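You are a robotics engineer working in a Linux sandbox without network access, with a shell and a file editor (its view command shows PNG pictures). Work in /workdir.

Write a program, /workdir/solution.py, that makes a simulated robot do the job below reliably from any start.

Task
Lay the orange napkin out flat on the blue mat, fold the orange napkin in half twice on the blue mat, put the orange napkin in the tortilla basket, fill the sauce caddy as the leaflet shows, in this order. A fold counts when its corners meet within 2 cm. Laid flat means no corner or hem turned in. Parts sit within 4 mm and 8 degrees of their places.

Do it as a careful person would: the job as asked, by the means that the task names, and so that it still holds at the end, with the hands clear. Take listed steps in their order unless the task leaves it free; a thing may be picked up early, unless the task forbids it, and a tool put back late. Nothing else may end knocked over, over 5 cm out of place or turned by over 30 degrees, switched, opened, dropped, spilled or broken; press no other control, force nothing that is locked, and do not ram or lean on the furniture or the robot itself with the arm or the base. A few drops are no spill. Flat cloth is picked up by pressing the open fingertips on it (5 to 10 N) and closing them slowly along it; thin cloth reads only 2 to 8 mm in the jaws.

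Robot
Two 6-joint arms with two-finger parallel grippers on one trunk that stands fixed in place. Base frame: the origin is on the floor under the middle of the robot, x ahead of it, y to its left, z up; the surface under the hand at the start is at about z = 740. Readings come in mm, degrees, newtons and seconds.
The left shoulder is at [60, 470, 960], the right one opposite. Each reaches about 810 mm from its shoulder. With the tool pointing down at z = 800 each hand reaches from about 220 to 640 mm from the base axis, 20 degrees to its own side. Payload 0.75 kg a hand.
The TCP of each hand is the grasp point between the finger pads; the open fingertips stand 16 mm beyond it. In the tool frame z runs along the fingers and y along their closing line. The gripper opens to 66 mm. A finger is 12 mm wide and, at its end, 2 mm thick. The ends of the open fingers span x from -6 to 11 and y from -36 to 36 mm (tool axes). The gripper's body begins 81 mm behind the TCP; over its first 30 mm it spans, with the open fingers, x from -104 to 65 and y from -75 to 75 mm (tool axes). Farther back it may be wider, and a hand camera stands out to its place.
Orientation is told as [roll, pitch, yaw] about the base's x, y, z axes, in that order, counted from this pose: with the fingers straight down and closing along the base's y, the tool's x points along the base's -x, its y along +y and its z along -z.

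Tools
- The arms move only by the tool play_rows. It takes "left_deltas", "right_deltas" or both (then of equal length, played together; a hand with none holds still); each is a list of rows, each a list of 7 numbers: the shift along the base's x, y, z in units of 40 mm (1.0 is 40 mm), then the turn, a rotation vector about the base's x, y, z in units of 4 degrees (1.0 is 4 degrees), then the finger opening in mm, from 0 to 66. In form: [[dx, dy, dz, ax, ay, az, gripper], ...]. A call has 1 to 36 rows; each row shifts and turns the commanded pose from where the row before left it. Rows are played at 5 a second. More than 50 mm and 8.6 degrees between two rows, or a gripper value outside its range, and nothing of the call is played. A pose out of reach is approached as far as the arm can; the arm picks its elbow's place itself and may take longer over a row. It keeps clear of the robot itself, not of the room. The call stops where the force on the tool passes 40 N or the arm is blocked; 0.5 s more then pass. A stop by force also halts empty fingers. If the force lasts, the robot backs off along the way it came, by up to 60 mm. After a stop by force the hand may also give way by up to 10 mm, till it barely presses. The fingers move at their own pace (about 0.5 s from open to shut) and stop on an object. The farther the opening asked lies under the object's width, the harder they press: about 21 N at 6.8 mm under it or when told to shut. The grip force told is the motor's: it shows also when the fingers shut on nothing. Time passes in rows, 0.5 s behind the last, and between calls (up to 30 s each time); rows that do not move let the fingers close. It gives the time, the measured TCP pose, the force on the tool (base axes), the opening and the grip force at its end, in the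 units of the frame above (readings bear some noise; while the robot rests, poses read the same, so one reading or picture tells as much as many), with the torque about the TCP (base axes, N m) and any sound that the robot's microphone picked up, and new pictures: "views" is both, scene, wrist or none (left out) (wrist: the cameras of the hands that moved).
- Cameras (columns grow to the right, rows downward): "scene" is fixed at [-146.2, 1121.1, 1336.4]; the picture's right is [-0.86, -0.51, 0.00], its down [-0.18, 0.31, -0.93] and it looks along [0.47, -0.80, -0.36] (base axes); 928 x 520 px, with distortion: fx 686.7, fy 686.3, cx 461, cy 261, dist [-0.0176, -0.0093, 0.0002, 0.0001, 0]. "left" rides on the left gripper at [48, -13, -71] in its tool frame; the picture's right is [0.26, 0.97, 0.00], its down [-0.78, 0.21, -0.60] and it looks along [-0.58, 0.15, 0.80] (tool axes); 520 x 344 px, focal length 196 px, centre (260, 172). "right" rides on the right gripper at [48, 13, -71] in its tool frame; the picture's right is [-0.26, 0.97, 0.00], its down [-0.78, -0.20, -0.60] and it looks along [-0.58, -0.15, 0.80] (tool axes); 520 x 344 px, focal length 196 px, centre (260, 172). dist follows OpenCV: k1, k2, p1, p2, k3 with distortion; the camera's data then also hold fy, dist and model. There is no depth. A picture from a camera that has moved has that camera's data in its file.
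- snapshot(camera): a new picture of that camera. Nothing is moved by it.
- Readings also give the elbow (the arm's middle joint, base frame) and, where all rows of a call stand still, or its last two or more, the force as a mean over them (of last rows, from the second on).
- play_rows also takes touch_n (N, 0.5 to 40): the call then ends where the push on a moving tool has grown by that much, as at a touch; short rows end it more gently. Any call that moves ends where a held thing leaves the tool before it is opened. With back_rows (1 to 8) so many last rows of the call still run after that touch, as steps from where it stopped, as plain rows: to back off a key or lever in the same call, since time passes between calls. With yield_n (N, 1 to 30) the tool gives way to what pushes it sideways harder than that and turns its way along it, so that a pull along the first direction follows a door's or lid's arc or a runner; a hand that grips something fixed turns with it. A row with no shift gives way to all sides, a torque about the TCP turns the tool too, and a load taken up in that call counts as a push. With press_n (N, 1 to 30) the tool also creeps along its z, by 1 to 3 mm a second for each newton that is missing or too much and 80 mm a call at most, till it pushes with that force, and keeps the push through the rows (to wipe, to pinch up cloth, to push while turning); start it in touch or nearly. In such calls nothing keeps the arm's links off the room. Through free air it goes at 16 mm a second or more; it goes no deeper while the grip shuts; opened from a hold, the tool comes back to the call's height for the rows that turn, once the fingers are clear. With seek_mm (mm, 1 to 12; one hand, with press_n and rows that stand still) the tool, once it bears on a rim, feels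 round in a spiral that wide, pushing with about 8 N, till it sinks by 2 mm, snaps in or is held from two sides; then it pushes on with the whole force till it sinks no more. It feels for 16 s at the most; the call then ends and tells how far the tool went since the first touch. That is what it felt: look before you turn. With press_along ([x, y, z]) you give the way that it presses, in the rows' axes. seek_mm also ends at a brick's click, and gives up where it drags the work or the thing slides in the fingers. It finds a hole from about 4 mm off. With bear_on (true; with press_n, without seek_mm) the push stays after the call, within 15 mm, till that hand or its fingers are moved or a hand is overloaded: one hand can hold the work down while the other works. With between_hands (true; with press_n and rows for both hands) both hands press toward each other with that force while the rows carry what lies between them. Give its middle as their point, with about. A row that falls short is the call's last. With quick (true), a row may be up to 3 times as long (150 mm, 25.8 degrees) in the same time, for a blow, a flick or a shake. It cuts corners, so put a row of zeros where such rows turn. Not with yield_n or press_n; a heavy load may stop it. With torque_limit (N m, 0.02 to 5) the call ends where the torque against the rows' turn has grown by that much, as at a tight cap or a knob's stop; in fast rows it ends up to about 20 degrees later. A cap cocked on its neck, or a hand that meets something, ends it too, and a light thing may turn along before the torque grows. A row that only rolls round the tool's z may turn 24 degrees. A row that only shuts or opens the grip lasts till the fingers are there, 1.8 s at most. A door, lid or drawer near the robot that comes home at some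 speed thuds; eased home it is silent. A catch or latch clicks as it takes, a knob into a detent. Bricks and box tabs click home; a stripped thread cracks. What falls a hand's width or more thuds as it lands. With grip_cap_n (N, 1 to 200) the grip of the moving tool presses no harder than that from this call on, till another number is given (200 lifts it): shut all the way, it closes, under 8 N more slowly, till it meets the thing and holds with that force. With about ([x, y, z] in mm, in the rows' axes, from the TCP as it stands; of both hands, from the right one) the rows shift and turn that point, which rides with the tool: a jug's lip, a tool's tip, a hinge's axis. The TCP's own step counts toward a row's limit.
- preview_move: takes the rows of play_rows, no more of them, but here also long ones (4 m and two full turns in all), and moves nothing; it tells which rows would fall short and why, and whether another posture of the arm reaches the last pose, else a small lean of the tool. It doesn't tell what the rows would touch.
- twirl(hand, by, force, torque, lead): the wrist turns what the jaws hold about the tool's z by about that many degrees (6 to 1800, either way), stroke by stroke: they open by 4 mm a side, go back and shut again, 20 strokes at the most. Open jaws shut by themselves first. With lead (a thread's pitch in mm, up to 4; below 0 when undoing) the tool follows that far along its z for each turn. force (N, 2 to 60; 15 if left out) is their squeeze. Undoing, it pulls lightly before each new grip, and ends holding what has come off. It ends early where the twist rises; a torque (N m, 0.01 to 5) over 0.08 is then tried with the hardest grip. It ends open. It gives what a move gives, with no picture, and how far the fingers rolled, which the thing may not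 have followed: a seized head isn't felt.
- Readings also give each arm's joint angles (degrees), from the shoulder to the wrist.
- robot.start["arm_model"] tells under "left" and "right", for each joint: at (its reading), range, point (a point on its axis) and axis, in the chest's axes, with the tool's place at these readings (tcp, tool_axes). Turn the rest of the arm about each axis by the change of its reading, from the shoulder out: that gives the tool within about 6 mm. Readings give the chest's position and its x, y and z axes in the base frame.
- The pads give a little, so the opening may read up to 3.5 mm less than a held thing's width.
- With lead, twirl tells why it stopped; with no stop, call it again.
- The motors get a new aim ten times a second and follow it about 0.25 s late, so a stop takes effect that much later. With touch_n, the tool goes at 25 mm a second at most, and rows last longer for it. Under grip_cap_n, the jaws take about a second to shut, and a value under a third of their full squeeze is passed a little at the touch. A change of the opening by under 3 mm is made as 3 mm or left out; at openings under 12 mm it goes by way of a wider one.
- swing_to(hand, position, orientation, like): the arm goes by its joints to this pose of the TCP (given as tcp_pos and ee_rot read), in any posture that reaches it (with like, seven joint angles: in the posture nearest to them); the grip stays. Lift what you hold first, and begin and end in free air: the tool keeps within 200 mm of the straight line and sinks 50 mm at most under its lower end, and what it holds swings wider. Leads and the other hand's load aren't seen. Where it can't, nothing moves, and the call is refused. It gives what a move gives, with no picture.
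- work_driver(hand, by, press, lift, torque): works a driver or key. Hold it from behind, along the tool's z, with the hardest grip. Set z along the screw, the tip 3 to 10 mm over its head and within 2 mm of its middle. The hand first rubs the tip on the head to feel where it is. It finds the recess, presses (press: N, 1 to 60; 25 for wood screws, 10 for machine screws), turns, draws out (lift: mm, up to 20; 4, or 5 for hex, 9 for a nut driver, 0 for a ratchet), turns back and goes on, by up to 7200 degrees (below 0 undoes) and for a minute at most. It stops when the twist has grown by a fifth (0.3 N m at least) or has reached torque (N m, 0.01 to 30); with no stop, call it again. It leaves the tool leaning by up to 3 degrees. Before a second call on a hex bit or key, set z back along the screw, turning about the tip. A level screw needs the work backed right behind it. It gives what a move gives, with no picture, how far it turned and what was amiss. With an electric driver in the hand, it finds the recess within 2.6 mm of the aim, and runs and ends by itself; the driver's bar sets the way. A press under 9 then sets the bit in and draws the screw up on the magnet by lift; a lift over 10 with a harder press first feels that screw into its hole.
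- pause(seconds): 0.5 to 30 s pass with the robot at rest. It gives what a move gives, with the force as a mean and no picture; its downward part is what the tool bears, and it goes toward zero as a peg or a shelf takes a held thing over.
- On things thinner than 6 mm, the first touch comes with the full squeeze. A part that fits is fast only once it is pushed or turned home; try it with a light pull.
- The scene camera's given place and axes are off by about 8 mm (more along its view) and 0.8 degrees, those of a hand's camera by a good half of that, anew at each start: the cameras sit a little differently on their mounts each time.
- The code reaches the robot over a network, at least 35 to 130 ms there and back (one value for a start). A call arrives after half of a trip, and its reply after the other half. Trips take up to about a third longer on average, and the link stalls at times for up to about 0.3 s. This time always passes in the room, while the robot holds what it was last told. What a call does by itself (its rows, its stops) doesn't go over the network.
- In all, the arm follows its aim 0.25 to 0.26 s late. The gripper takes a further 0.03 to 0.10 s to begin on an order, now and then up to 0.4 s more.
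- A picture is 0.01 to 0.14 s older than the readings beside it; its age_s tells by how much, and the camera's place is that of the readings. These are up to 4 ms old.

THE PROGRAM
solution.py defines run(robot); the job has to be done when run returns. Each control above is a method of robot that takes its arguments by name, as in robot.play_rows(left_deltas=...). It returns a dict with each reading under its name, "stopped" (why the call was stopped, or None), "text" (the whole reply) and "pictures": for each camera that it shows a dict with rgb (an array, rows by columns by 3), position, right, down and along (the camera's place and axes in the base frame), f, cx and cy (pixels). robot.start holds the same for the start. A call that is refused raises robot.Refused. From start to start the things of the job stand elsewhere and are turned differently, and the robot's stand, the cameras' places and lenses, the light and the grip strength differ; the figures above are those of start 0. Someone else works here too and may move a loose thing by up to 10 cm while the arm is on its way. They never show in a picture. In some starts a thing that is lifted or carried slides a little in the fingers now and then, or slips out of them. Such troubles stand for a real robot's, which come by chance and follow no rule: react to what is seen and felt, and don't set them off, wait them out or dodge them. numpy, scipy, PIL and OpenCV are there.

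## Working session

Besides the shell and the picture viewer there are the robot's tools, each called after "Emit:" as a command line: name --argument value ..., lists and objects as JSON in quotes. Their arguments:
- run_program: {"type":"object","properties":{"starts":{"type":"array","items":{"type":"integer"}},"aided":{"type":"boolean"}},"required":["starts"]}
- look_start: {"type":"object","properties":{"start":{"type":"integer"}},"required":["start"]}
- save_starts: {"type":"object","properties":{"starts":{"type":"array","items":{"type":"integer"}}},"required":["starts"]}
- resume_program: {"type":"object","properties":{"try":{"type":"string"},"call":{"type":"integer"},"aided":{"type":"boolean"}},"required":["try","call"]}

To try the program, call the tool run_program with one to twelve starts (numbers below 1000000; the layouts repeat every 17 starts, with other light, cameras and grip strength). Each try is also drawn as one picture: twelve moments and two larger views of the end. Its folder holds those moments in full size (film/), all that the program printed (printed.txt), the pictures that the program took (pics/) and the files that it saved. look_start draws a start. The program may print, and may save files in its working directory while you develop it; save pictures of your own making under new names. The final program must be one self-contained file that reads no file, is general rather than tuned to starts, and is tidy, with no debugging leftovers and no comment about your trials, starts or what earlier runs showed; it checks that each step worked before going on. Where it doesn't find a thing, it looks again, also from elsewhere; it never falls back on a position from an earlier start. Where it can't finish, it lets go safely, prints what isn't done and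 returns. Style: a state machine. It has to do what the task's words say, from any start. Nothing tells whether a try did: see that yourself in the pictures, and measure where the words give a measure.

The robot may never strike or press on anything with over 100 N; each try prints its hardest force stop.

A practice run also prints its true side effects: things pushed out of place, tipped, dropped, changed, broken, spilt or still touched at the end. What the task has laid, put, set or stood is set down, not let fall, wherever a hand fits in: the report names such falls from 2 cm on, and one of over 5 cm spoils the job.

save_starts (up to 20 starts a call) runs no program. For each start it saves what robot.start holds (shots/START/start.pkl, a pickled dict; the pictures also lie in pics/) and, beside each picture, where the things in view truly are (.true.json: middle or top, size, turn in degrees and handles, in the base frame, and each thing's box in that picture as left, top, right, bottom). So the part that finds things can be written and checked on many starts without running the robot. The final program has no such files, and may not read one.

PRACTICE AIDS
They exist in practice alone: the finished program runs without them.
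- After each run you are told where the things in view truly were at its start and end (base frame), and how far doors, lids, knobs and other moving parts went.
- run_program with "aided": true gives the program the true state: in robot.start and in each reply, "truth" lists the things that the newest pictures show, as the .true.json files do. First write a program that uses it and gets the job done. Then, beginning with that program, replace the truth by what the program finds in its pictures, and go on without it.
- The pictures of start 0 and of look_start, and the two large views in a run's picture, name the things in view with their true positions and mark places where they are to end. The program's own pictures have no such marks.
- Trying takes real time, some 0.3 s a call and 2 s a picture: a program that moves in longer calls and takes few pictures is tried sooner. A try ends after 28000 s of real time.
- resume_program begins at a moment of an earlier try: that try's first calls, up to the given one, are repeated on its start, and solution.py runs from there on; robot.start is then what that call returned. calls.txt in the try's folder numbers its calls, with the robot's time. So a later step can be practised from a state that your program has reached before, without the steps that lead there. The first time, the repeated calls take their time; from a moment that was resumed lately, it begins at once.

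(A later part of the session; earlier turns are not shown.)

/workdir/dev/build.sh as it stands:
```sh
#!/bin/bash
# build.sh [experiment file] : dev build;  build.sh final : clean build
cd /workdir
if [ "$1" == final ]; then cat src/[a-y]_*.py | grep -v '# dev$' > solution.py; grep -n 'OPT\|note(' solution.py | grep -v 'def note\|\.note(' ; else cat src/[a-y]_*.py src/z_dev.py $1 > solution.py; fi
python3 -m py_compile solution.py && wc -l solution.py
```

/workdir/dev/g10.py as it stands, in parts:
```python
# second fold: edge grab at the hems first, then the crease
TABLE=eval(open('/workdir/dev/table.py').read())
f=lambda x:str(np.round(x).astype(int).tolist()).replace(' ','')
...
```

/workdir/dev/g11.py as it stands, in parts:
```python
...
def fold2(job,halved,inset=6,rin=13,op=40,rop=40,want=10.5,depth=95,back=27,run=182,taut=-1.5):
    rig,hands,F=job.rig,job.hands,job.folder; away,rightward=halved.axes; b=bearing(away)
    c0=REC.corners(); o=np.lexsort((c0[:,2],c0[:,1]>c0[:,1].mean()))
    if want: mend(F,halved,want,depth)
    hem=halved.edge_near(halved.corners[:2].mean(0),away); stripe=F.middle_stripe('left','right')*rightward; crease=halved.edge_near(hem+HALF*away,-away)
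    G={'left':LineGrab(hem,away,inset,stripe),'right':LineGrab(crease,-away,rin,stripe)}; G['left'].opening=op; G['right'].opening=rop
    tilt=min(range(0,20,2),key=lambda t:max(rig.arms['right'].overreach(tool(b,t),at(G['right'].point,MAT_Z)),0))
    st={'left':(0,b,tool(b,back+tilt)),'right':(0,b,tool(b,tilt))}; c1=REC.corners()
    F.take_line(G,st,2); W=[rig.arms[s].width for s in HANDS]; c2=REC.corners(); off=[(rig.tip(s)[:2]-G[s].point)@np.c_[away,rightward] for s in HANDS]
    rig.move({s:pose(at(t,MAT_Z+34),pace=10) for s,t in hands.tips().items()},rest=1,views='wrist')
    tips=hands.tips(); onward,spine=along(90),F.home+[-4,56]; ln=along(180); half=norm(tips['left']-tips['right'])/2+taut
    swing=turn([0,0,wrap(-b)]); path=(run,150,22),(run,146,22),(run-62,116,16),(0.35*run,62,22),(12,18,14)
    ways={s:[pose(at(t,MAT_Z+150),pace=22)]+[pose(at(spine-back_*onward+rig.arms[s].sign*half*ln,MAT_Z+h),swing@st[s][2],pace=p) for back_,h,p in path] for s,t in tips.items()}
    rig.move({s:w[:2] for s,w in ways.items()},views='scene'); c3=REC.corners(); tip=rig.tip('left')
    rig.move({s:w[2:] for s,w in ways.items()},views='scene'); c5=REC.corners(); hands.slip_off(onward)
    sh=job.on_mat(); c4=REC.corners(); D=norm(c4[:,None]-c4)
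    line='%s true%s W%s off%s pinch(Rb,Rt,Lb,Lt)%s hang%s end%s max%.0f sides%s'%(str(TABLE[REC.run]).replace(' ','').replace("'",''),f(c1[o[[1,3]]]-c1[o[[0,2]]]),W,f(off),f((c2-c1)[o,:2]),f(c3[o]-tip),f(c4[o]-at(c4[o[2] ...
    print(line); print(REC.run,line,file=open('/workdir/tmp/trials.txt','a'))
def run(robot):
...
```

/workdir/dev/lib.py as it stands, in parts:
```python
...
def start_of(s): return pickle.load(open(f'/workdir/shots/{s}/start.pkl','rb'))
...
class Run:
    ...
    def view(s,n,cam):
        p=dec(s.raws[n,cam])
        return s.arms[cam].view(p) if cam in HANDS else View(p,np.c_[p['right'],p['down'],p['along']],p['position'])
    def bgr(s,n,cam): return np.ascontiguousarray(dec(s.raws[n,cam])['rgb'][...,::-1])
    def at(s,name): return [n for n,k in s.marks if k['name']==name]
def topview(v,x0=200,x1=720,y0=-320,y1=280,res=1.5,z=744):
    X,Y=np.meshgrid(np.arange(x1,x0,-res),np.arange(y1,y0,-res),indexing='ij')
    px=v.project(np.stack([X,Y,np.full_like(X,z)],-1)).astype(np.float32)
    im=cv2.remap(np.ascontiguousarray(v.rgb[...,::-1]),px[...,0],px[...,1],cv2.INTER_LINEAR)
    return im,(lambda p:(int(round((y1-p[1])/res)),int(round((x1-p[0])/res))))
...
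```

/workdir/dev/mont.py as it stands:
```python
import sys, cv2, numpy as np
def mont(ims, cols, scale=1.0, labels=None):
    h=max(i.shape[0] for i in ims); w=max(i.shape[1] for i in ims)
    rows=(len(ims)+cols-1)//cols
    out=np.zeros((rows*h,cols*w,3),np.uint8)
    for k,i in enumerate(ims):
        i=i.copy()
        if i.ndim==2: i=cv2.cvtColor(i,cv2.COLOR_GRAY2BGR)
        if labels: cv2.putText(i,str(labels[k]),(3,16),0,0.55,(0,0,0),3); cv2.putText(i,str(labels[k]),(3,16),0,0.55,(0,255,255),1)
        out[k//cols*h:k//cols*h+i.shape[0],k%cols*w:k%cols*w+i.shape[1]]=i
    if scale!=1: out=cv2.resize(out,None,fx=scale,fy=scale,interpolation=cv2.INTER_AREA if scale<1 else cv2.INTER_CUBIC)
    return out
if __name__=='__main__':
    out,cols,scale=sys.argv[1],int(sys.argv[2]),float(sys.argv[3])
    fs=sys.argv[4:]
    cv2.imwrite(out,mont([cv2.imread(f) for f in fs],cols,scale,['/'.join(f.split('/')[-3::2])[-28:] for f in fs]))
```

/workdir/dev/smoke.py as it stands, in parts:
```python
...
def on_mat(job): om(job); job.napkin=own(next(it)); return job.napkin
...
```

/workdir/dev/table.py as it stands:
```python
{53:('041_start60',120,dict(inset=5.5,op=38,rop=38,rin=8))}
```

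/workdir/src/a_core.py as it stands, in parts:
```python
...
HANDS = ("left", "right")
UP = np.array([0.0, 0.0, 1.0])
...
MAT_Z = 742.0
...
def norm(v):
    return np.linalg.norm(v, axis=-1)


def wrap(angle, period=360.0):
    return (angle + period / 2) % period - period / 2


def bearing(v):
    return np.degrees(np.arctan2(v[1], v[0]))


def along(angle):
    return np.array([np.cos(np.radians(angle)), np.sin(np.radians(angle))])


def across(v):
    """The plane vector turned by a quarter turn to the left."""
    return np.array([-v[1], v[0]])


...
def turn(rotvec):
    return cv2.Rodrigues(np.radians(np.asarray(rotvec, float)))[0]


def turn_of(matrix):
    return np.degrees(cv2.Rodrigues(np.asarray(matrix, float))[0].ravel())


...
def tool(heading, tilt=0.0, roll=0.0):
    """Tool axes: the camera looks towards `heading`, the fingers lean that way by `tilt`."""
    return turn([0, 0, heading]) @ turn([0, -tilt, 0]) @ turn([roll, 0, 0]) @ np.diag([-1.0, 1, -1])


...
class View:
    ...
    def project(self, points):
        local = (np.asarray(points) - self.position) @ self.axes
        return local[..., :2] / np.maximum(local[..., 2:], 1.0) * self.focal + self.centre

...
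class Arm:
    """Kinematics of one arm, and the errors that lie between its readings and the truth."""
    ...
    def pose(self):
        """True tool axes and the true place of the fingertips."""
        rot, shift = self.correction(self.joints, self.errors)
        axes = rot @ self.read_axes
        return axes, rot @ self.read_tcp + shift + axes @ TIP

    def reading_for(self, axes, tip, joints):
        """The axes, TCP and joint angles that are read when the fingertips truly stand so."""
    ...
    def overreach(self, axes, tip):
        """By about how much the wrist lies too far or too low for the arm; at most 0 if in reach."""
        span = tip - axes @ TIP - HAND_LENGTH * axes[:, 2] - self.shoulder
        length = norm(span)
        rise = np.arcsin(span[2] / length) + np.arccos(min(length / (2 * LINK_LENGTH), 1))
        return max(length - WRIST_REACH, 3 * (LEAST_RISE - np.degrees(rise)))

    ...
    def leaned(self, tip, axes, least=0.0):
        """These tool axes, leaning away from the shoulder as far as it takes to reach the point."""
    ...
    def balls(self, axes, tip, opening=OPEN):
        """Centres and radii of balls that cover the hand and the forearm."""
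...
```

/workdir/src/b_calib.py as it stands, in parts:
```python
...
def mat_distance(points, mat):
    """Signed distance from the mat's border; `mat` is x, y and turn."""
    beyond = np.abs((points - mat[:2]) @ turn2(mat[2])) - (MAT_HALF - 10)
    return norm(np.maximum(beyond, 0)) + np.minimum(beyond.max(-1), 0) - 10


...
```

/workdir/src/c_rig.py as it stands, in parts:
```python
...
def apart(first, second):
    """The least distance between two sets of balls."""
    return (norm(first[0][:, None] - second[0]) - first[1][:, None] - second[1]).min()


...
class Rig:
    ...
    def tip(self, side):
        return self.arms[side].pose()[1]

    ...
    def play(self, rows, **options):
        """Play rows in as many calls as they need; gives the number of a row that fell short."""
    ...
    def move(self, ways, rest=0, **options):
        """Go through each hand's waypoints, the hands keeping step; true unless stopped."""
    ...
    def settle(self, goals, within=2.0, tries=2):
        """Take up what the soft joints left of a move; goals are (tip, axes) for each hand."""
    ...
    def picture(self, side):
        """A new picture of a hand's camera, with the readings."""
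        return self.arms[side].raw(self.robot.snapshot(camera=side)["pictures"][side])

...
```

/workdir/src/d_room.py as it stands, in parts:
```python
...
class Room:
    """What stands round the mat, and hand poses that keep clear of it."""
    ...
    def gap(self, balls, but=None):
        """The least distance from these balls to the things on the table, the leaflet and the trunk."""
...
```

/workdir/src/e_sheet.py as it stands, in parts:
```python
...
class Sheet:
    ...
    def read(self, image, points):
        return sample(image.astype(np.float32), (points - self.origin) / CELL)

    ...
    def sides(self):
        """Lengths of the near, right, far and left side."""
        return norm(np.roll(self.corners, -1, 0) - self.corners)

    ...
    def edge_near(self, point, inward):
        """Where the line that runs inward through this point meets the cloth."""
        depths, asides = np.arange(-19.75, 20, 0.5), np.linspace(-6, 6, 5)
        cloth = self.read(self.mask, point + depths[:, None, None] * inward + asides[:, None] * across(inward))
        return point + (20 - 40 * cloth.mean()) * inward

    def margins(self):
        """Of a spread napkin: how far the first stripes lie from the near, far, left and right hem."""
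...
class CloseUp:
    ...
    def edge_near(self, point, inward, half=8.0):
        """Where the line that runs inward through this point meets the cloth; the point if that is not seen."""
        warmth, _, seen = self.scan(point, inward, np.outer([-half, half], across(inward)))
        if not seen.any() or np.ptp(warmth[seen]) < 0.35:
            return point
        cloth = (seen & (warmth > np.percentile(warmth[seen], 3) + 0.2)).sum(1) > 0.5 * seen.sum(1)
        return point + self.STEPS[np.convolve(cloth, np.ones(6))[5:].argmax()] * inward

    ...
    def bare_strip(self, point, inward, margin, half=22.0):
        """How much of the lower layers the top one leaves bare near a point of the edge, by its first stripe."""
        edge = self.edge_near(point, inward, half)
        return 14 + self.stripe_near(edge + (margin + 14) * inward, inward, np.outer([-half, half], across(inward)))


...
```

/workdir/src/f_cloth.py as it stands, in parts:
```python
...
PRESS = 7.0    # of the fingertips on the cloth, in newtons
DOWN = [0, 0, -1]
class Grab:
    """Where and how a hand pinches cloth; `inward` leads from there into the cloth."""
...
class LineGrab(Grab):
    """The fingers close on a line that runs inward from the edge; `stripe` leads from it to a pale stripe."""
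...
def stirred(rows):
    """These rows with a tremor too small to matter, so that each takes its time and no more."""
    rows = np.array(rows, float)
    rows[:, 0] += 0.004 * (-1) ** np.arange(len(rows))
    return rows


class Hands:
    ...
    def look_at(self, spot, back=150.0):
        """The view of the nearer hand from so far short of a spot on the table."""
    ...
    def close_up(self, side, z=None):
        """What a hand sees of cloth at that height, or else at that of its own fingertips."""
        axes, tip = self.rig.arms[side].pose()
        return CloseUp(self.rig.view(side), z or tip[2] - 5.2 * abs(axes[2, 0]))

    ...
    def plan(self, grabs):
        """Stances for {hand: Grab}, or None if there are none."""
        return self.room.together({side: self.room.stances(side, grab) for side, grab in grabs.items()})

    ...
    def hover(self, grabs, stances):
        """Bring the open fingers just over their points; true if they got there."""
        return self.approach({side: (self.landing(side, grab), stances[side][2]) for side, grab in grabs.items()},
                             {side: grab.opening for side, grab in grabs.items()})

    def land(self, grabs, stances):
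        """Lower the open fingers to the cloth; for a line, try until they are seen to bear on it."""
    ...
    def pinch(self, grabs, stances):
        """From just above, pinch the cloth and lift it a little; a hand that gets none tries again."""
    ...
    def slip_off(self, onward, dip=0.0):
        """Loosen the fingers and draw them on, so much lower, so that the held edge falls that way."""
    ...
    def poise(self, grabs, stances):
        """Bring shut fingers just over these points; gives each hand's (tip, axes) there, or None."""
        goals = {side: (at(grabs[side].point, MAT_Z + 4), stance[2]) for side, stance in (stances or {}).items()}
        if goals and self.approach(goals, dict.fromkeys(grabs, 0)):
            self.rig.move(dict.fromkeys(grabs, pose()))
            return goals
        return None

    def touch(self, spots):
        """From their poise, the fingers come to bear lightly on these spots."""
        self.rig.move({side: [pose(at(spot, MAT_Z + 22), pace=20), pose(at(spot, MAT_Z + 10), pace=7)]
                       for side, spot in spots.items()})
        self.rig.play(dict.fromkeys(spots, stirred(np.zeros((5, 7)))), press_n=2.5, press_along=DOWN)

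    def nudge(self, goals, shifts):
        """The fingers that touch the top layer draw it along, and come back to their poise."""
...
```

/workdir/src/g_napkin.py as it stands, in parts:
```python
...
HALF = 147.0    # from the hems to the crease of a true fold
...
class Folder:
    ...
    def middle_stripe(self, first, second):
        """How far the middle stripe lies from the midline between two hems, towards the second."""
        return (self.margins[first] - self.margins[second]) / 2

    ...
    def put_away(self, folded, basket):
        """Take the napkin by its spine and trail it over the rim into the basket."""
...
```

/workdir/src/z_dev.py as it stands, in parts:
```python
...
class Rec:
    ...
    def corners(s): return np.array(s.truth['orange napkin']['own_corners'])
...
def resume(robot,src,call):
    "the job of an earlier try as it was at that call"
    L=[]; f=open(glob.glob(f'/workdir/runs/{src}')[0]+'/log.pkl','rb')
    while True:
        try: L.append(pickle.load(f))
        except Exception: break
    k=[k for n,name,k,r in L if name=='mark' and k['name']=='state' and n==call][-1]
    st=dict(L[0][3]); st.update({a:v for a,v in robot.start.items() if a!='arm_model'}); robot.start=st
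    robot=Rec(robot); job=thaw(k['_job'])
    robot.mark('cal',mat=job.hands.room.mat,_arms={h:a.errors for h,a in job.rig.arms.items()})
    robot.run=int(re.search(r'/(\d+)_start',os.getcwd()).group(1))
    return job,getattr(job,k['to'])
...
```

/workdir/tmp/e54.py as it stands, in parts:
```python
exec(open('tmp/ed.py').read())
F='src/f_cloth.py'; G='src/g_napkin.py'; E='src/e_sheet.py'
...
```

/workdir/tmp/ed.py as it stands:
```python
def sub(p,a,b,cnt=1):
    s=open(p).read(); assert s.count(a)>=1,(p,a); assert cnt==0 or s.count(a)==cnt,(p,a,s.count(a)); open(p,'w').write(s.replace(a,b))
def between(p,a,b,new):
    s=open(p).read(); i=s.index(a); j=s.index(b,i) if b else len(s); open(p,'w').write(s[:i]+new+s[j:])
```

```bash
cd /workdir; cat > dev/g12.py <<'EOF'
# second fold: a ridge is raised in the bare lower layer first
TABLE=eval(open('/workdir/dev/table.py').read())
f=lambda x:str(np.round(x).astype(int).tolist()).replace(' ','')
def slide(F,halved,want):
    hands,(away,rightward),corners=F.hands,halved.axes,halved.corners
    hems={side:halved.edge_near(corners[:2].mean(0)+aside*rightward,away) for side,aside in zip(HANDS,(-92,92))}
    grabs={s:Grab(h+48*away,away,0,strict=20) for s,h in hems.items()}; goals=hands.poise(grabs,hands.plan(grabs))
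    meas=lambda:np.array([hands.close_up(s,MAT_Z+2.5).bare_strip(hems[s],away,F.margins['near']) for s in HANDS])
    s0=meas(); sh=want-s0
    hands.touch({s:hems[s]+(96 if x>0 else 42)*away for s,x in zip(HANDS,sh)})
    hands.nudge(goals,{s:x*away-F.rig.arms[s].sign*rightward for s,x in zip(HANDS,sh)})
    return s0,meas()
def fold2(job,halved,want=14,back=1,inset=9.5,op=38,to=22,op2=26,in2=10,rise=1.5,rin=8,rop=38,lean=27,run=182,taut=-1.5):
    rig,hands,F=job.rig,job.hands,job.folder; away,rightward=halved.axes; b=bearing(away)
    c0=REC.corners(); o=np.lexsort((c0[:,2],c0[:,1]>c0[:,1].mean()))[[3,2,0,1]]; out=[]
    off=lambda:f((lambda c:c[o[[0,3]],:2]-c[o[[1,2]],:2])(REC.corners()))
    out+=['A',*map(f,slide(F,halved,want)),off()]
    hem=halved.edge_near(halved.corners[:2].mean(0),away); stripe=F.middle_stripe('left','right')*rightward; crease=halved.edge_near(hem+HALF*away,-away)
    tilt=min(range(0,20,2),key=lambda t:max(rig.arms['right'].overreach(tool(b,t),at(crease-rin*away,MAT_Z)),0))
    st={'left':(0,b,tool(b,lean+tilt)),'right':(0,b,tool(b,tilt))}
    g=LineGrab(hem,away,inset,op,stripe); G={'left':g}
    hands.hover(G,st); g.aim(hands.close_up('left',MAT_Z+3)); hands.land(G,st); c1=REC.corners()
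    rig.play({'left':stirred([[0]*6+[w] for w in [op]*4+list(np.linspace(op,to,5)[1:])+[to]*2])},press_n=PRESS,press_along=DOWN)
    t1=rig.tip('left'); rig.picture('left'); out+=['w',rig.arms['left'].width]
    rig.move({'left':pose(t1+25*UP,pace=9)},rest=1,views='wrist'); out+=['tent',f((REC.corners()-c1)[o,:2])]
    if back is not None: out+=['B',*map(f,slide(F,halved,back)),off()]
    g=Grab(t1[:2]+(in2-inset)*away,away,op2); G={'left':g,'right':LineGrab(crease,-away,rin,rop,stripe)}
    hands.hover(G,st); G['right'].aim(hands.close_up('right',MAT_Z+4)); rig.picture('left'); c1=REC.corners()
    aim=at(g.point,t1[2]+rise); rig.move({'left':pose(aim,pace=6)}); rig.settle({'left':(aim,st['left'][2])},within=1.5); rig.picture('left')
    rig.move({'left':[pose(grip=w) for w in (20,14,8,0,0,0,0)]}); rig.picture('left'); out+=['W',rig.arms['left'].width,f(rig.tip('left')-aim),f((REC.corners()-c1)[o,:2])]
    hands.pinch({'right':G['right']},st); hands.headings['left']=b; out+=[rig.arms['right'].width,f((REC.corners()-c1)[o,:2])]
    rig.move({s:pose(at(t,MAT_Z+34),pace=10) for s,t in hands.tips().items()},rest=1,views='wrist')
    tips=hands.tips(); onward,spine=along(90),F.home+[-4,56]; ln=along(180); half=norm(tips['left']-tips['right'])/2+taut
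    swing=turn([0,0,wrap(-b)]); path=(run,168,22),(run,149,12),(run-62,116,16),(0.35*run,62,22),(12,18,14)
    ways={s:[pose(at(t,MAT_Z+168),pace=22)]+[pose(at(spine-back_*onward+rig.arms[s].sign*half*ln,MAT_Z+h),swing@st[s][2],pace=p) for back_,h,p in path] for s,t in tips.items()}
    rig.move({s:w[:3] for s,w in ways.items()},views='scene'); out+=['hang',f(REC.corners()[o]-rig.tip('left')),rig.arms['left'].width]
    rig.move({s:w[3:] for s,w in ways.items()},views='scene'); hands.slip_off(onward)
    sh=job.on_mat(); c4=REC.corners(); D=norm(c4[:,None]-c4)
    line=' '.join(map(str,[str(TABLE[REC.run]).replace(' ','').replace("'",''),*out,'end(Lt,Lb,Rb,Rt)',f(c4[o]-at(c4[o[1]],742)),'max%.0f'%D.max(),f(sh.sides())]))
    print(line); print(REC.run,line,file=open('/workdir/tmp/trials.txt','a'))
def run(robot):
    num=int(re.search(r'/(\d+)_start',os.getcwd()).group(1)); src,call,k=TABLE[num]
    job,_=resume(robot,src,call); globals()['JOB']=job; job.st='x'
    try: fold2(job,job.on_mat(),**k)
    except Exception: print(traceback.format_exc()[-700:])
EOF
echo "{55:('041_start60',120,{})}" > dev/table.py; dev/build.sh dev/g12.py; cat dev/f2p.py
```

```text
2758 solution.py
"pictures of a fold-2 trial"
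exec(open('/workdir/dev/lib.py').read())
rows=[]
for r in sys.argv[1:]:
    R=Run(r+'*'); t=R.at('tuck'); S=[n for n,c in sorted(R.raws) if c=='scene']; L=[n for n,c in sorted(R.raws) if c=='left']
    ims=[cv2.resize(R.bgr(n,'left')[40:280,140:380],(360,360),interpolation=cv2.INTER_CUBIC) for n in ([m for m in L if m<=t[0]][-1],[m for m in L if m>t[0]][0])]
    for n in S[-2:]:
        v=R.view(n,'scene'); p=np.int32(v.project(R.corners[n].mean(0)+[50,30 if n==S[-1] else 0,10 if n==S[-1] else 70])); ims.append(cv2.resize(R.bgr(n,'scene')[p[1]-70:p[1]+70,p[0]-70:p[0]+70],(360,360),interpolation=cv2.INTER_CUBIC))
    c=R.corners[L[-1]].mean(0)+[70,70,0]; im,g=topview(R.view(L[-1],'left'),c[0]-126,c[0]+126,c[1]-126,c[1]+126,0.7); im=cv2.resize(im,(360,360))
    for p in R.corners[L[-1]]: cv2.circle(im,g(p),3,(0,255,0),1)
    rows.append(np.hstack(ims+[im]))
cv2.imwrite('/workdir/tmp/a.png',np.vstack(rows))
```

Emit:
resume_program --try "041_start60" --call 120 --aided true

```text
start 60: the program ran to its end; ended at 290 s after 69 calls; force stops 0; side effects: none; picture: runs/055_start60/film.png
truly, at the start (base frame, mm): orange napkin middle [587.0, 296.0, 753.0], its own corners [[525.0, 366.0, 755.0], [542.0, 254.0, 742.0], [633.0, 287.0, 770.0], [664.0, 394.0, 741.0]], 32% lying open; blue mat top [435.0, -25.0, 742.0], turned -90.0 degrees; tortilla basket top [365.0, 345.0, 745.0], turned -99.0 degrees; sauce caddy middle [468.0, -459.0, 770.0], turned -111.0 degrees; red sauce bottle middle [327.0, -444.0, 801.0], turned -94.0 degrees; green sauce bottle middle [504.0, -286.0, 801.0], turned -124.0 degrees; yellow sauce bottle middle [268.0, -276.0, 801.0], turned -46.0 degrees; salt shaker middle [249.0, -380.0, 774.0], turned -177.0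 degrees; pepper shaker middle [261.0, -466.0, 774.0], turned 154.0 degrees; chili shaker middle [319.0, -373.0, 774.0], turned -65.0 degrees; tortilla basket middle [365.0, 345.0, 757.0], turned -99.0 degrees
truly, at the end (base frame, mm): orange napkin middle [381.0, -53.0, 747.0], its own corners [[309.0, -121.0, 744.0], [311.0, -125.0, 743.0], [308.0, -115.0, 749.0], [319.0, -113.0, 743.0]], 26% lying open; blue mat top [435.0, -25.0, 742.0], turned -90.0 degrees; tortilla basket top [365.0, 345.0, 745.0], turned -99.0 degrees; sauce caddy middle [468.0, -459.0, 770.0], turned -111.0 degrees; red sauce bottle middle [327.0, -444.0, 801.0], turned -94.0 degrees; green sauce bottle middle [504.0, -286.0, 801.0], turned -124.0 degrees; yellow sauce bottle middle [268.0, -276.0, 801.0], turned -46.0 degrees; salt shaker middle [249.0, -380.0, 774.0], turned -177.0 degrees; pepper shaker middle [261.0, -466.0, 774.0], turned 154.0 degrees; chili shaker middle [319.0, -373.0, 774.0], turned -65.0 degrees; tortilla basket middle [365.0, 345.0, 757.0], turned -99.0 degrees
(041_start60,120,{}) A [2,2] [11,10] [[10,-2],[8,3]] w 21.1 tent [[-4,-4],[-5,-7],[-1,1],[0,1]] B [10,10] [2,2] [[2,1],[1,1]] W 1.9 [1,1,-1] [[-9,-12],[-8,-10],[-4,6],[-7,10]] 1.6 [[-1,-11],[-5,-10],[4,6],[6,12]] hang [[-17,26,-134],[-12,-14,-143],[-11,-14,-144],[-18,-14,-131]] 1.9 end(Lt,Lb,Rb,Rt) [[10,8,1],[0,0,2],[2,-4,1],[-1,6,7]] max14 [147,150,149,147]
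```

```bash
cd /workdir; cat > dev/f2q.py <<'EOF'
"pictures of a tent trial"
exec(open('/workdir/dev/lib.py').read())
R=Run(sys.argv[1]+'*'); S=[n for n,c in sorted(R.raws) if c=='scene' and n]; L=[n for n,c in sorted(R.raws) if c=='left']
L=[n for n in L if R.poses[n]['left'][1][2]<790 and R.poses[n]['left'][0][0,2]>0.3][-7:]
ims=[cv2.putText(cv2.resize(R.bgr(n,'left')[70:270,160:400],(360,300),interpolation=cv2.INTER_CUBIC),str(n),(2,14),0,0.5,(255,255,255),1) for n in L]
for n in S[-2:]:
    v=R.view(n,'scene'); p=np.int32(v.project(R.corners[n].mean(0)+[50,30 if n==S[-1] else 0,10 if n==S[-1] else 70])); ims.append(cv2.resize(R.bgr(n,'scene')[p[1]-60:p[1]+60,p[0]-72:p[0]+72],(360,300),interpolation=cv2.INTER_CUBIC))
n=max(n for n,c in R.raws if c=='left'); c=R.corners[n].mean(0)+[70,70,0]; im,g=topview(R.view(n,'left'),c[0]-105,c[0]+105,c[1]-126,c[1]+126,0.7); im=cv2.resize(im,(360,300))
for p in R.corners[n]: cv2.circle(im,g(p),3,(0,255,0),1)
ims.append(im); ims+=[im*0]*(-len(ims)%5)
cv2.imwrite('/workdir/tmp/a.png',np.vstack([np.hstack(ims[i:i+5]) for i in range(0,len(ims),5)]))
EOF
python3 dev/f2q.py 055
```

```text
(no output)
```

View /workdir/tmp/a.png

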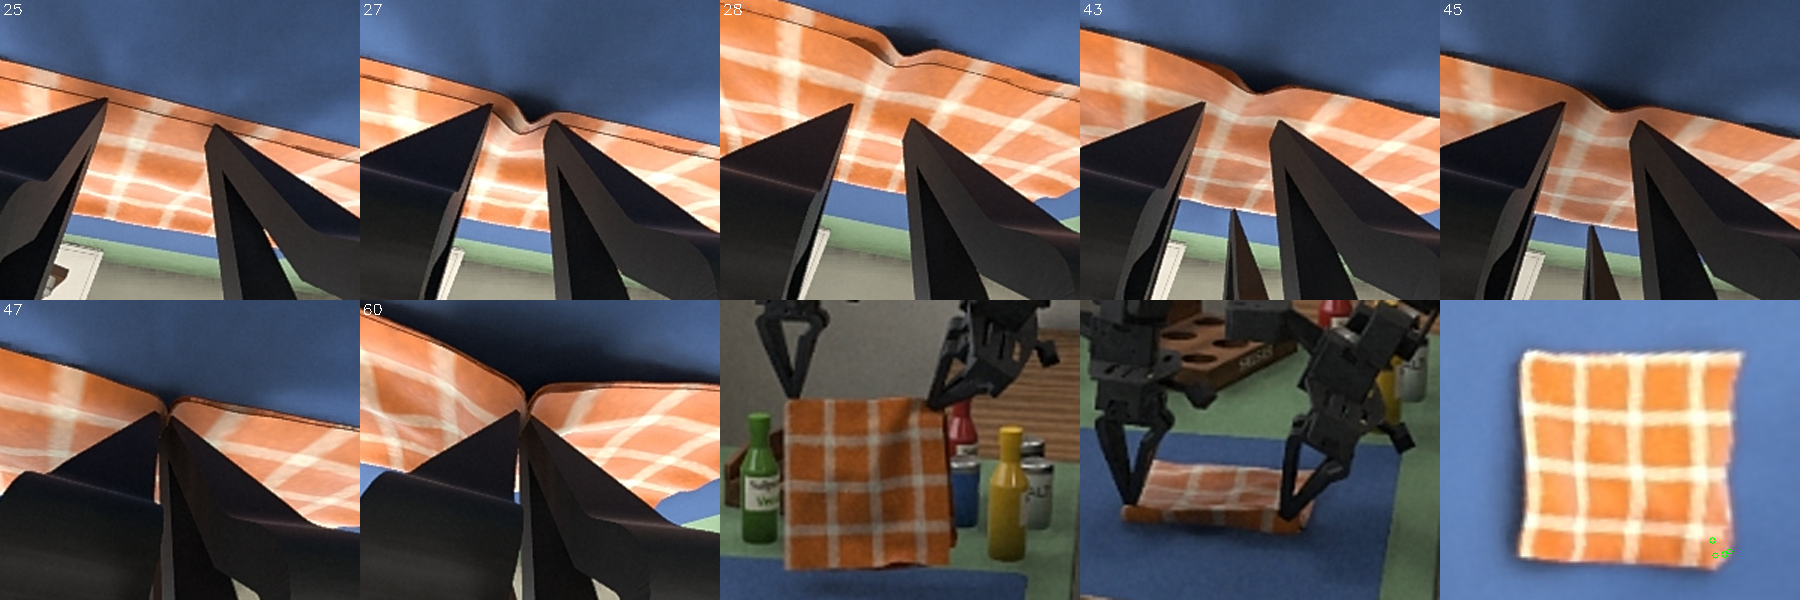

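```bash
cd /workdir; tail -22 runs/055_start60/dev.txt | cut -c1-260; grep -n "WRIST_REACH\|HAND_LENGTH =\|LEAST_RISE =\|^BODY" -A0 src/a_core.py | head; sed -n '/^BODY/,/^FINGER /p' src/a_core.py
```

```text
57 play_ w14 t 270.4 {'press_n': 7.0, 'press_along': [0, 0, -1]}  r [458 -21 759] [-1 -5 -3] F[ 3  2 11] w8.1 C [[310,97,745],[330,-175,743],[333,-167,745],[316,96,750]] 0.46 
58 snaps w2 t None {'camera': 'right'}  C [[310,97,745],[330,-175,743],[333,-167,745],[316,96,750]] 0.46 
== tuck  
59 play_ w6 t 271.8   r [457 -17 778] [ 0 -5 -2] F[ 4  6 -2] w1.6 C [[310,97,745],[330,-175,743],[333,-168,744],[316,97,750]] 0.46 
   miss {'r': [-0.8, 3.8, 4.2]}
== pinch s=r k=N n=0 op=38 roll=0 F=7.0 w=(8.1,8.1,1.6) rl=-0.7 par=[0.0,0.0,0.0,0.0,1.0] 
60 play_ w6 t 273.2   l [327 -48 789] [  2 -30  -2] F[ 0 -2 -3] w1.9 r [457 -18 790] [ 0 -5 -3] F[ 0 -1 -3] w1.6 C [[309,96,745],[329,-171,743],[331,-164,744],[315,96,750]] 0.45 
61 play_ w9 t 275.2   ('left', 'row 7: the arm would meet the other arm; short by 11.0 mm and 0.0 degrees') l [330 -50 921] [  1 -30   0] F[-1  1 -2] w1.9 r [455 -20 924] [ 4 -8 -4] F[ 0  1 -2] w1.6 C [[320,-55,764],[322,-55,763],[322,-58,772],[314,-11,772]] 0
62 play_ w10 t 277.6   l [ 318 -163  924] [-28 -37  13] F[-1  3  0] w1.9 r [ 450 -150  926] [ 0 -5 -4] F[1 1 1] w1.6 C [[313,-174,767],[314,-174,766],[307,-174,779],[308,-134,776]] 0.08 
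   miss {'r': [-0.1, 4.5, 21.0], 'l': [3.2, 0.2, 18.6]}
   miss {'r': [-0.1, 4.5, 21.0], 'l': [3.2, 0.2, 18.6]}
63 play_ w20 t 281.4   l [319  -3 773] [  1 -29  -3] F[ 2 -6 -2] w1.9 r [444  16 775] [ 5 -8 -4] F[-6 -7  1] w1.6 C [[309,-121,744],[311,-125,743],[310,-120,746],[319,-113,742]] 0.25 
64 play_ w11 t 284.3   l [320  27 823] [  2 -30  -3] F[ 0 -2 -2] w40.0 r [445  44 826] [ 10 -11  -5] F[ 8  8 -1] w39.7 C [[309,-121,744],[311,-125,743],[308,-115,749],[319,-113,743]] 0.26 
   !! gap arms 7 room 75
65 play_ w2 t 286.0   ('left', 'row 3: the arm would meet the other arm; short by 7.0 mm and 4.0 degrees') l [322  33 908] [  4 -28  -8] F[ 0  0 -3] w66.0 r [436  29 916] [ 12 -14   2] F[6 8 1] w65.7 C [[309,-121,744],[311,-125,743],[308,-115,749],[319,-113,74
   !! gap arms -5 room 120
66 play_ w1 t 286.9   ('left', 'row 2: the arm would meet the other arm; short by 8.0 mm and 4.0 degrees') l [326  49 926] [ 10 -23 -20] F[ 1 -1 -1] w66.0 r [422   2 939] [  7 -15  18] F[5 6 0] w65.7 C [[309,-121,744],[311,-125,743],[308,-115,749],[319,-113,74
   !! gap arms -6 room 133
67 play_ w3 t 290.3   l [ 353  149 1048] [   2   -2 -100] F[ 0 -1 -2] w66.0 r [ 348 -139 1049] [-3 -3 96] F[3 5 2] w65.7 C [[309,-121,744],[311,-125,743],[308,-115,749],[319,-113,743]] 0.26 
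68 snaps w1 t None {'camera': 'left'}  C [[309,-121,744],[311,-125,743],[308,-115,749],[319,-113,743]] 0.26 
69 snaps w1 t None {'camera': 'right'}  C [[309,-121,744],[311,-125,743],[308,-115,749],[319,-113,743]] 0.26 
== look st=x area=24.7 sides=[147.3,149.7,149.2,147.2] blunt=[2.6,5.3,2.9,4.9] hem=[1.0,1.0,1.0,1.0,0.0,0.0,0.0,0.0] C[[309,-121,744],[311,-125,743],[308,-115,749],[319,-113,743]] P[4,6,10,11,13,14] D14 o0.26
23:WRIST_REACH = 592.0                 # from the shoulder to the wrist, with a margin
24:HAND_LENGTH = 200.0                 # from the wrist to the TCP
25:LEAST_RISE = 12.5                   # of the upper arm over the level
--
29:BODY = np.array([[-3, y, -96, 21] for y in np.linspace(-56, 56, 6)]
--
276:        return max(length - WRIST_REACH, 3 * (LEAST_RISE - np.degrees(rise)))
BODY = np.array([[-3, y, -96, 21] for y in np.linspace(-56, 56, 6)]
                + [[x, y, z, radius] for y in (-12, 12) for x, z, radius in
                   ((48, -78, 17), (25, -88, 13), (-38, -122, 20), (-64, -116, 22), (-88, -104, 21))]
                + [[0, 0, -130, 38], [0, 0, -168, 42]])
FINGER = np.array([[3, 2, 11, 5], [3, 4, -3, 8], [2, 7, -19, 13], [12, 11, -44, 15], [-12, 11, -44, 15],
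```

```bash
cd /workdir; cat > dev/t73.py <<'EOF'
exec(open('/workdir/dev/lib.py').read())
st=start_of(9); arms={h:Arm(h,st) for h in HANDS}
for mat in ([435,-25,0.],[485,-75,0.]):
  room=Room(arms,np.array(mat))
  for psi,end,run in ((0,(383,22),182),(-30,(430,25),230),(-45,(470,5),235),(-45,(490,0),250),(-60,(490,-20),235),(-75,(490,-30),235)):
    on=along(90+psi); ln=across(on); out=[]
    for back,h in ((run,168),(run,146),(run-80,120),(12,18)):
        B=[]; o=[]
        for s,t in (('left',27),('right',0)):
            a=arms[s]; tip=at(np.array(end)-back*on+a.sign*63*ln,742+h); ax=tool(psi,t); L=a.leaned(tip,ax); B.append(a.balls(L,tip,0)); j=a.reading_for(L,tip,a.zero*1.)[2]
            o.append('%.0f/%.0f/%.0f'%(norm(turn_of(L@ax.T)),room.gap(B[-1]),(tip-216*L[:,2])[0]))
        out.append(' '.join(o)+' a%.0f'%apart(*B))
    C=np.array([np.array(end)-b*on+s*74*ln for b in (0,150) for s in(-1,1)])
    print(mat[:2],psi,end,run,' | '.join(out),'mat%.0f'%mat_distance(C,room.mat).max())
EOF
python3 dev/t73.py
```

```text
[435, -25] 0 (383, 22) 182 22/75/195 0/158/446 a59 | 22/63/195 0/151/446 a59 | 0/74/222 0/133/446 a39 | 0/60/222 7/120/428 a31 mat-64
[435, -25] -30 (430, 25) 230 1/72/174 0/174/370 a41 | 0/64/176 0/160/370 a39 | 0/81/216 0/158/410 a39 | 0/98/285 7/97/459 a38 mat-46
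[435, -25] -45 (470, 5) 235 0/75/190 0/166/348 a39 | 0/75/190 0/163/348 a39 | 0/93/247 0/164/405 a39 | 0/122/348 6/80/490 a39 mat-67
[435, -25] -45 (490, 0) 250 0/85/199 0/173/358 a39 | 0/82/199 0/163/358 a39 | 0/100/256 0/165/414 a39 | 0/118/368 9/66/501 a39 mat-67
[435, -25] -60 (490, -20) 235 0/78/206 0/161/318 a39 | 0/78/206 0/144/318 a39 | 0/111/275 0/152/387 a39 | 0/131/399 1/85/507 a39 mat-66
[435, -25] -75 (490, -30) 235 0/75/221 0/121/279 a39 | 0/75/221 0/121/279 a39 | 0/118/299 0/154/357 a39 | 0/125/437 0/96/495 a39 mat-81
[485, -75] 0 (383, 22) 182 22/75/195 0/172/446 a59 | 22/63/195 0/163/446 a59 | 0/74/222 0/133/446 a39 | 0/60/222 7/120/428 a31 mat-14
[485, -75] -30 (430, 25) 230 1/72/174 0/174/370 a41 | 0/64/176 0/160/370 a39 | 0/81/216 0/158/410 a39 | 0/98/285 7/135/459 a38 mat4
[485, -75] -45 (470, 5) 235 0/75/190 0/166/348 a39 | 0/75/190 0/163/348 a39 | 0/93/247 0/164/405 a39 | 0/122/348 6/128/490 a39 mat-17
[485, -75] -45 (490, 0) 250 0/85/199 0/173/358 a39 | 0/82/199 0/163/358 a39 | 0/100/256 0/165/414 a39 | 0/118/368 9/113/501 a39 mat-37
[485, -75] -60 (490, -20) 235 0/78/206 0/161/318 a39 | 0/78/206 0/144/318 a39 | 0/111/275 0/152/387 a39 | 0/131/399 1/132/507 a39 mat-28
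[485, -75] -75 (490, -30) 235 0/75/221 0/121/279 a39 | 0/75/221 0/121/279 a39 | 0/118/299 0/154/357 a39 | 0/125/437 0/143/495 a39 mat-31
```

```bash
cd /workdir; python3 - <<'EOF'
exec(open('tmp/ed.py').read())
p='dev/g12.py'
sub(p,"run=182,taut=-1.5):","run=220,taut=-1.5,psi=-33,end=(460,8)):")
sub(p,"onward,spine=along(90),F.home+[-4,56]; ln=along(180);","onward,spine=along(90+psi),np.array(end); ln=across(onward);")
sub(p,"swing=turn([0,0,wrap(-b)]); path=(run,168,22),(run,149,12),(run-62,116,16),(0.35*run,62,22),(12,18,14)","swing=turn([0,0,wrap(psi-b)]); path=(run,168,22),(run,149,12),(run-80,120,16),(0.3*run,62,22),(12,18,14)")
sub(p,"    print(line); print(REC","""    if job.basket is not None and F.put_away(sh,job.basket):
        hands.look_at(job.basket[:2],back=0); c4=REC.corners(); line+=' basket %s max%.0f'%(f(c4[o]-at(c4[o[1]],745)),norm(c4[:,None]-c4).max())
    print(line); print(REC""")
EOF
echo "{56:('041_start60',120,dict(want=16,inset=10,op=50,to=24,op2=30))}" > dev/table.py; dev/build.sh dev/g12.py
```

```text
2760 solution.py
```

Emit:
resume_program --try "041_start60" --call 120 --aided true

```text
start 60: the program ran to its end; ended at 315 s after 75 calls; force stops 0; side effects: none; picture: runs/056_start60/film.png
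truly, at the start (base frame, mm): orange napkin middle [587.0, 296.0, 753.0], its own corners [[525.0, 366.0, 755.0], [542.0, 254.0, 742.0], [633.0, 287.0, 770.0], [664.0, 394.0, 741.0]], 32% lying open; blue mat top [435.0, -25.0, 742.0], turned -90.0 degrees; tortilla basket top [365.0, 345.0, 745.0], turned -99.0 degrees; sauce caddy middle [468.0, -459.0, 770.0], turned -111.0 degrees; red sauce bottle middle [327.0, -444.0, 801.0], turned -94.0 degrees; green sauce bottle middle [504.0, -286.0, 801.0], turned -124.0 degrees; yellow sauce bottle middle [268.0, -276.0, 801.0], turned -46.0 degrees; salt shaker middle [249.0, -380.0, 774.0], turned -177.0 degrees; pepper shaker middle [261.0, -466.0, 774.0], turned 154.0 degrees; chili shaker middle [319.0, -373.0, 774.0], turned -65.0 degrees; tortilla basket middle [365.0, 345.0, 757.0], turned -99.0 degrees
truly, at the end (base frame, mm): orange napkin middle [367.0, 340.0, 749.0], its own corners [[293.0, 280.0, 751.0], [309.0, 251.0, 746.0], [303.0, 270.0, 746.0], [291.0, 282.0, 746.0]], 27% lying open; blue mat top [435.0, -25.0, 742.0], turned -90.0 degrees; tortilla basket top [365.0, 345.0, 745.0], turned -99.0 degrees; sauce caddy middle [468.0, -459.0, 770.0], turned -111.0 degrees; red sauce bottle middle [327.0, -444.0, 801.0], turned -94.0 degrees; green sauce bottle middle [504.0, -286.0, 801.0], turned -124.0 degrees; yellow sauce bottle middle [268.0, -276.0, 801.0], turned -46.0 degrees; salt shaker middle [249.0, -380.0, 774.0], turned -177.0 degrees; pepper shaker middle [261.0, -466.0, 774.0], turned 154.0 degrees; chili shaker middle [319.0, -373.0, 774.0], turned -65.0 degrees; tortilla basket middle [365.0, 345.0, 757.0], turned -99.0 degrees
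(041_start60,120,{want:16,inset:10,op:50,to:24,op2:30}) A [2,1] [14,14] [[13,-1],[12,5]] w 22.3 tent [[-11,-13],[-10,-17],[-3,5],[-2,2]] B [12,14] [3,2] [[0,2],[1,0]] W 2.8 [2,-1,0] [[-10,-21],[-7,-16],[0,0],[-8,12]] 1.6 [[-5,-18],[-6,-16],[9,-1],[4,14]] hang [[-7,27,-120],[-10,12,-129],[-2,-3,-149],[-8,-1,-133]] 2.8 end(Lt,Lb,Rb,Rt) [[5,13,1],[0,0,2],[-7,-26,1],[-3,-5,1]] max41 [169,155,159,150] basket [[-2,2,1],[0,0,6],[16,-29,1],[10,-10,1]] max36
```

```bash
cd /workdir; sed -i 's/^n=max(n for n,c in R.raws if c==.left.); /n=R.at("look")[-1]-1; /' dev/f2q.py; python3 dev/f2q.py 056
```

```text
(no output)
```

View /workdir/tmp/a.png

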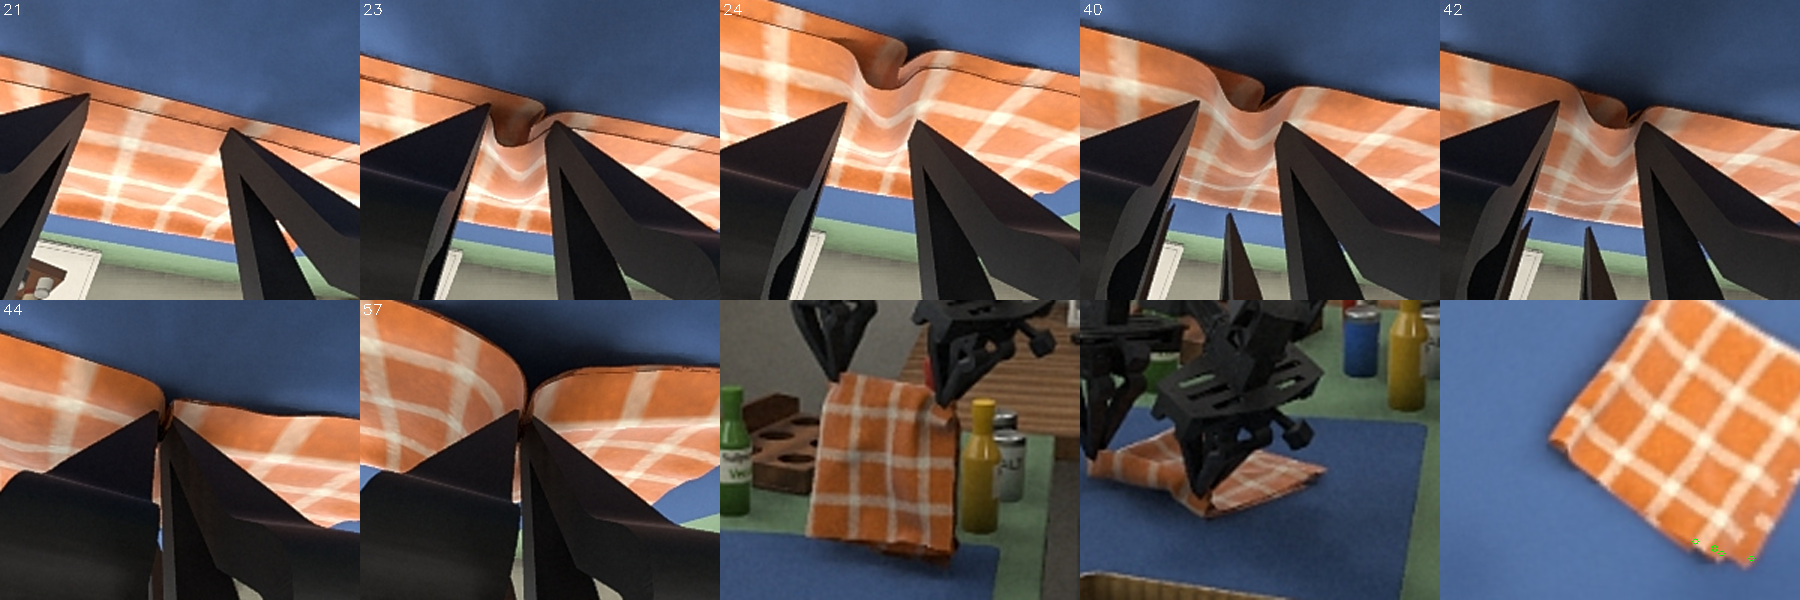

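```bash
cd /workdir; python3 dev/tops.py 054 87#269,286,301,333 89#83,117,318,351 92#125,140,202,232 half=175 res=1.0 cols=4; grep "== look" runs/054_start87/dev.txt | tail -8 | grep -o 'C\[\[.*\]\] ' ; grep "== look" runs/054_start92/dev.txt | sed -n '7,15p' | grep -o 'C\[\[.*\]\] '
```

```text
C[[278,84,743],[324,-207,745],[604,-160,751],[573,117,743]] 
C[[571,129,754],[561,-160,743],[266,-148,746],[287,136,755]] 
C[[570,131,747],[565,-159,743],[290,-176,747],[280,108,755]] 
C[[573,127,744],[566,-159,742],[291,-169,752],[295,112,753]] 
C[[580,128,744],[567,-158,743],[290,-157,749],[306,125,753]] 
C[[571,128,743],[563,-159,743],[286,-164,746],[297,118,753]] 
C[[581,124,745],[570,-160,743],[289,-168,743],[296,114,752]] 
C[[574,128,744],[567,-161,742],[289,-167,743],[299,116,752]] 
C[[610,101,744],[619,-164,763],[362,-231,745],[323,48,743]] 
C[[346,134,744],[328,-150,743],[618,-178,750],[614,90,758]] 
C[[613,108,745],[613,-165,757],[342,-209,744],[327,71,743]] 
C[[608,100,747],[624,-170,756],[353,-227,745],[321,53,743]] 
C[[330,120,743],[344,-161,743],[625,-149,753],[603,83,755]] 
C[[631,97,755],[601,-175,751],[323,-183,747],[346,96,743]] 
C[[340,132,746],[329,-159,743],[619,-175,745],[614,78,752]] 
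C[[621,101,755],[602,-177,752],[325,-185,748],[346,92,743]] 
C[[349,141,741],[328,-147,743],[617,-175,743],[612,83,752]] 
```

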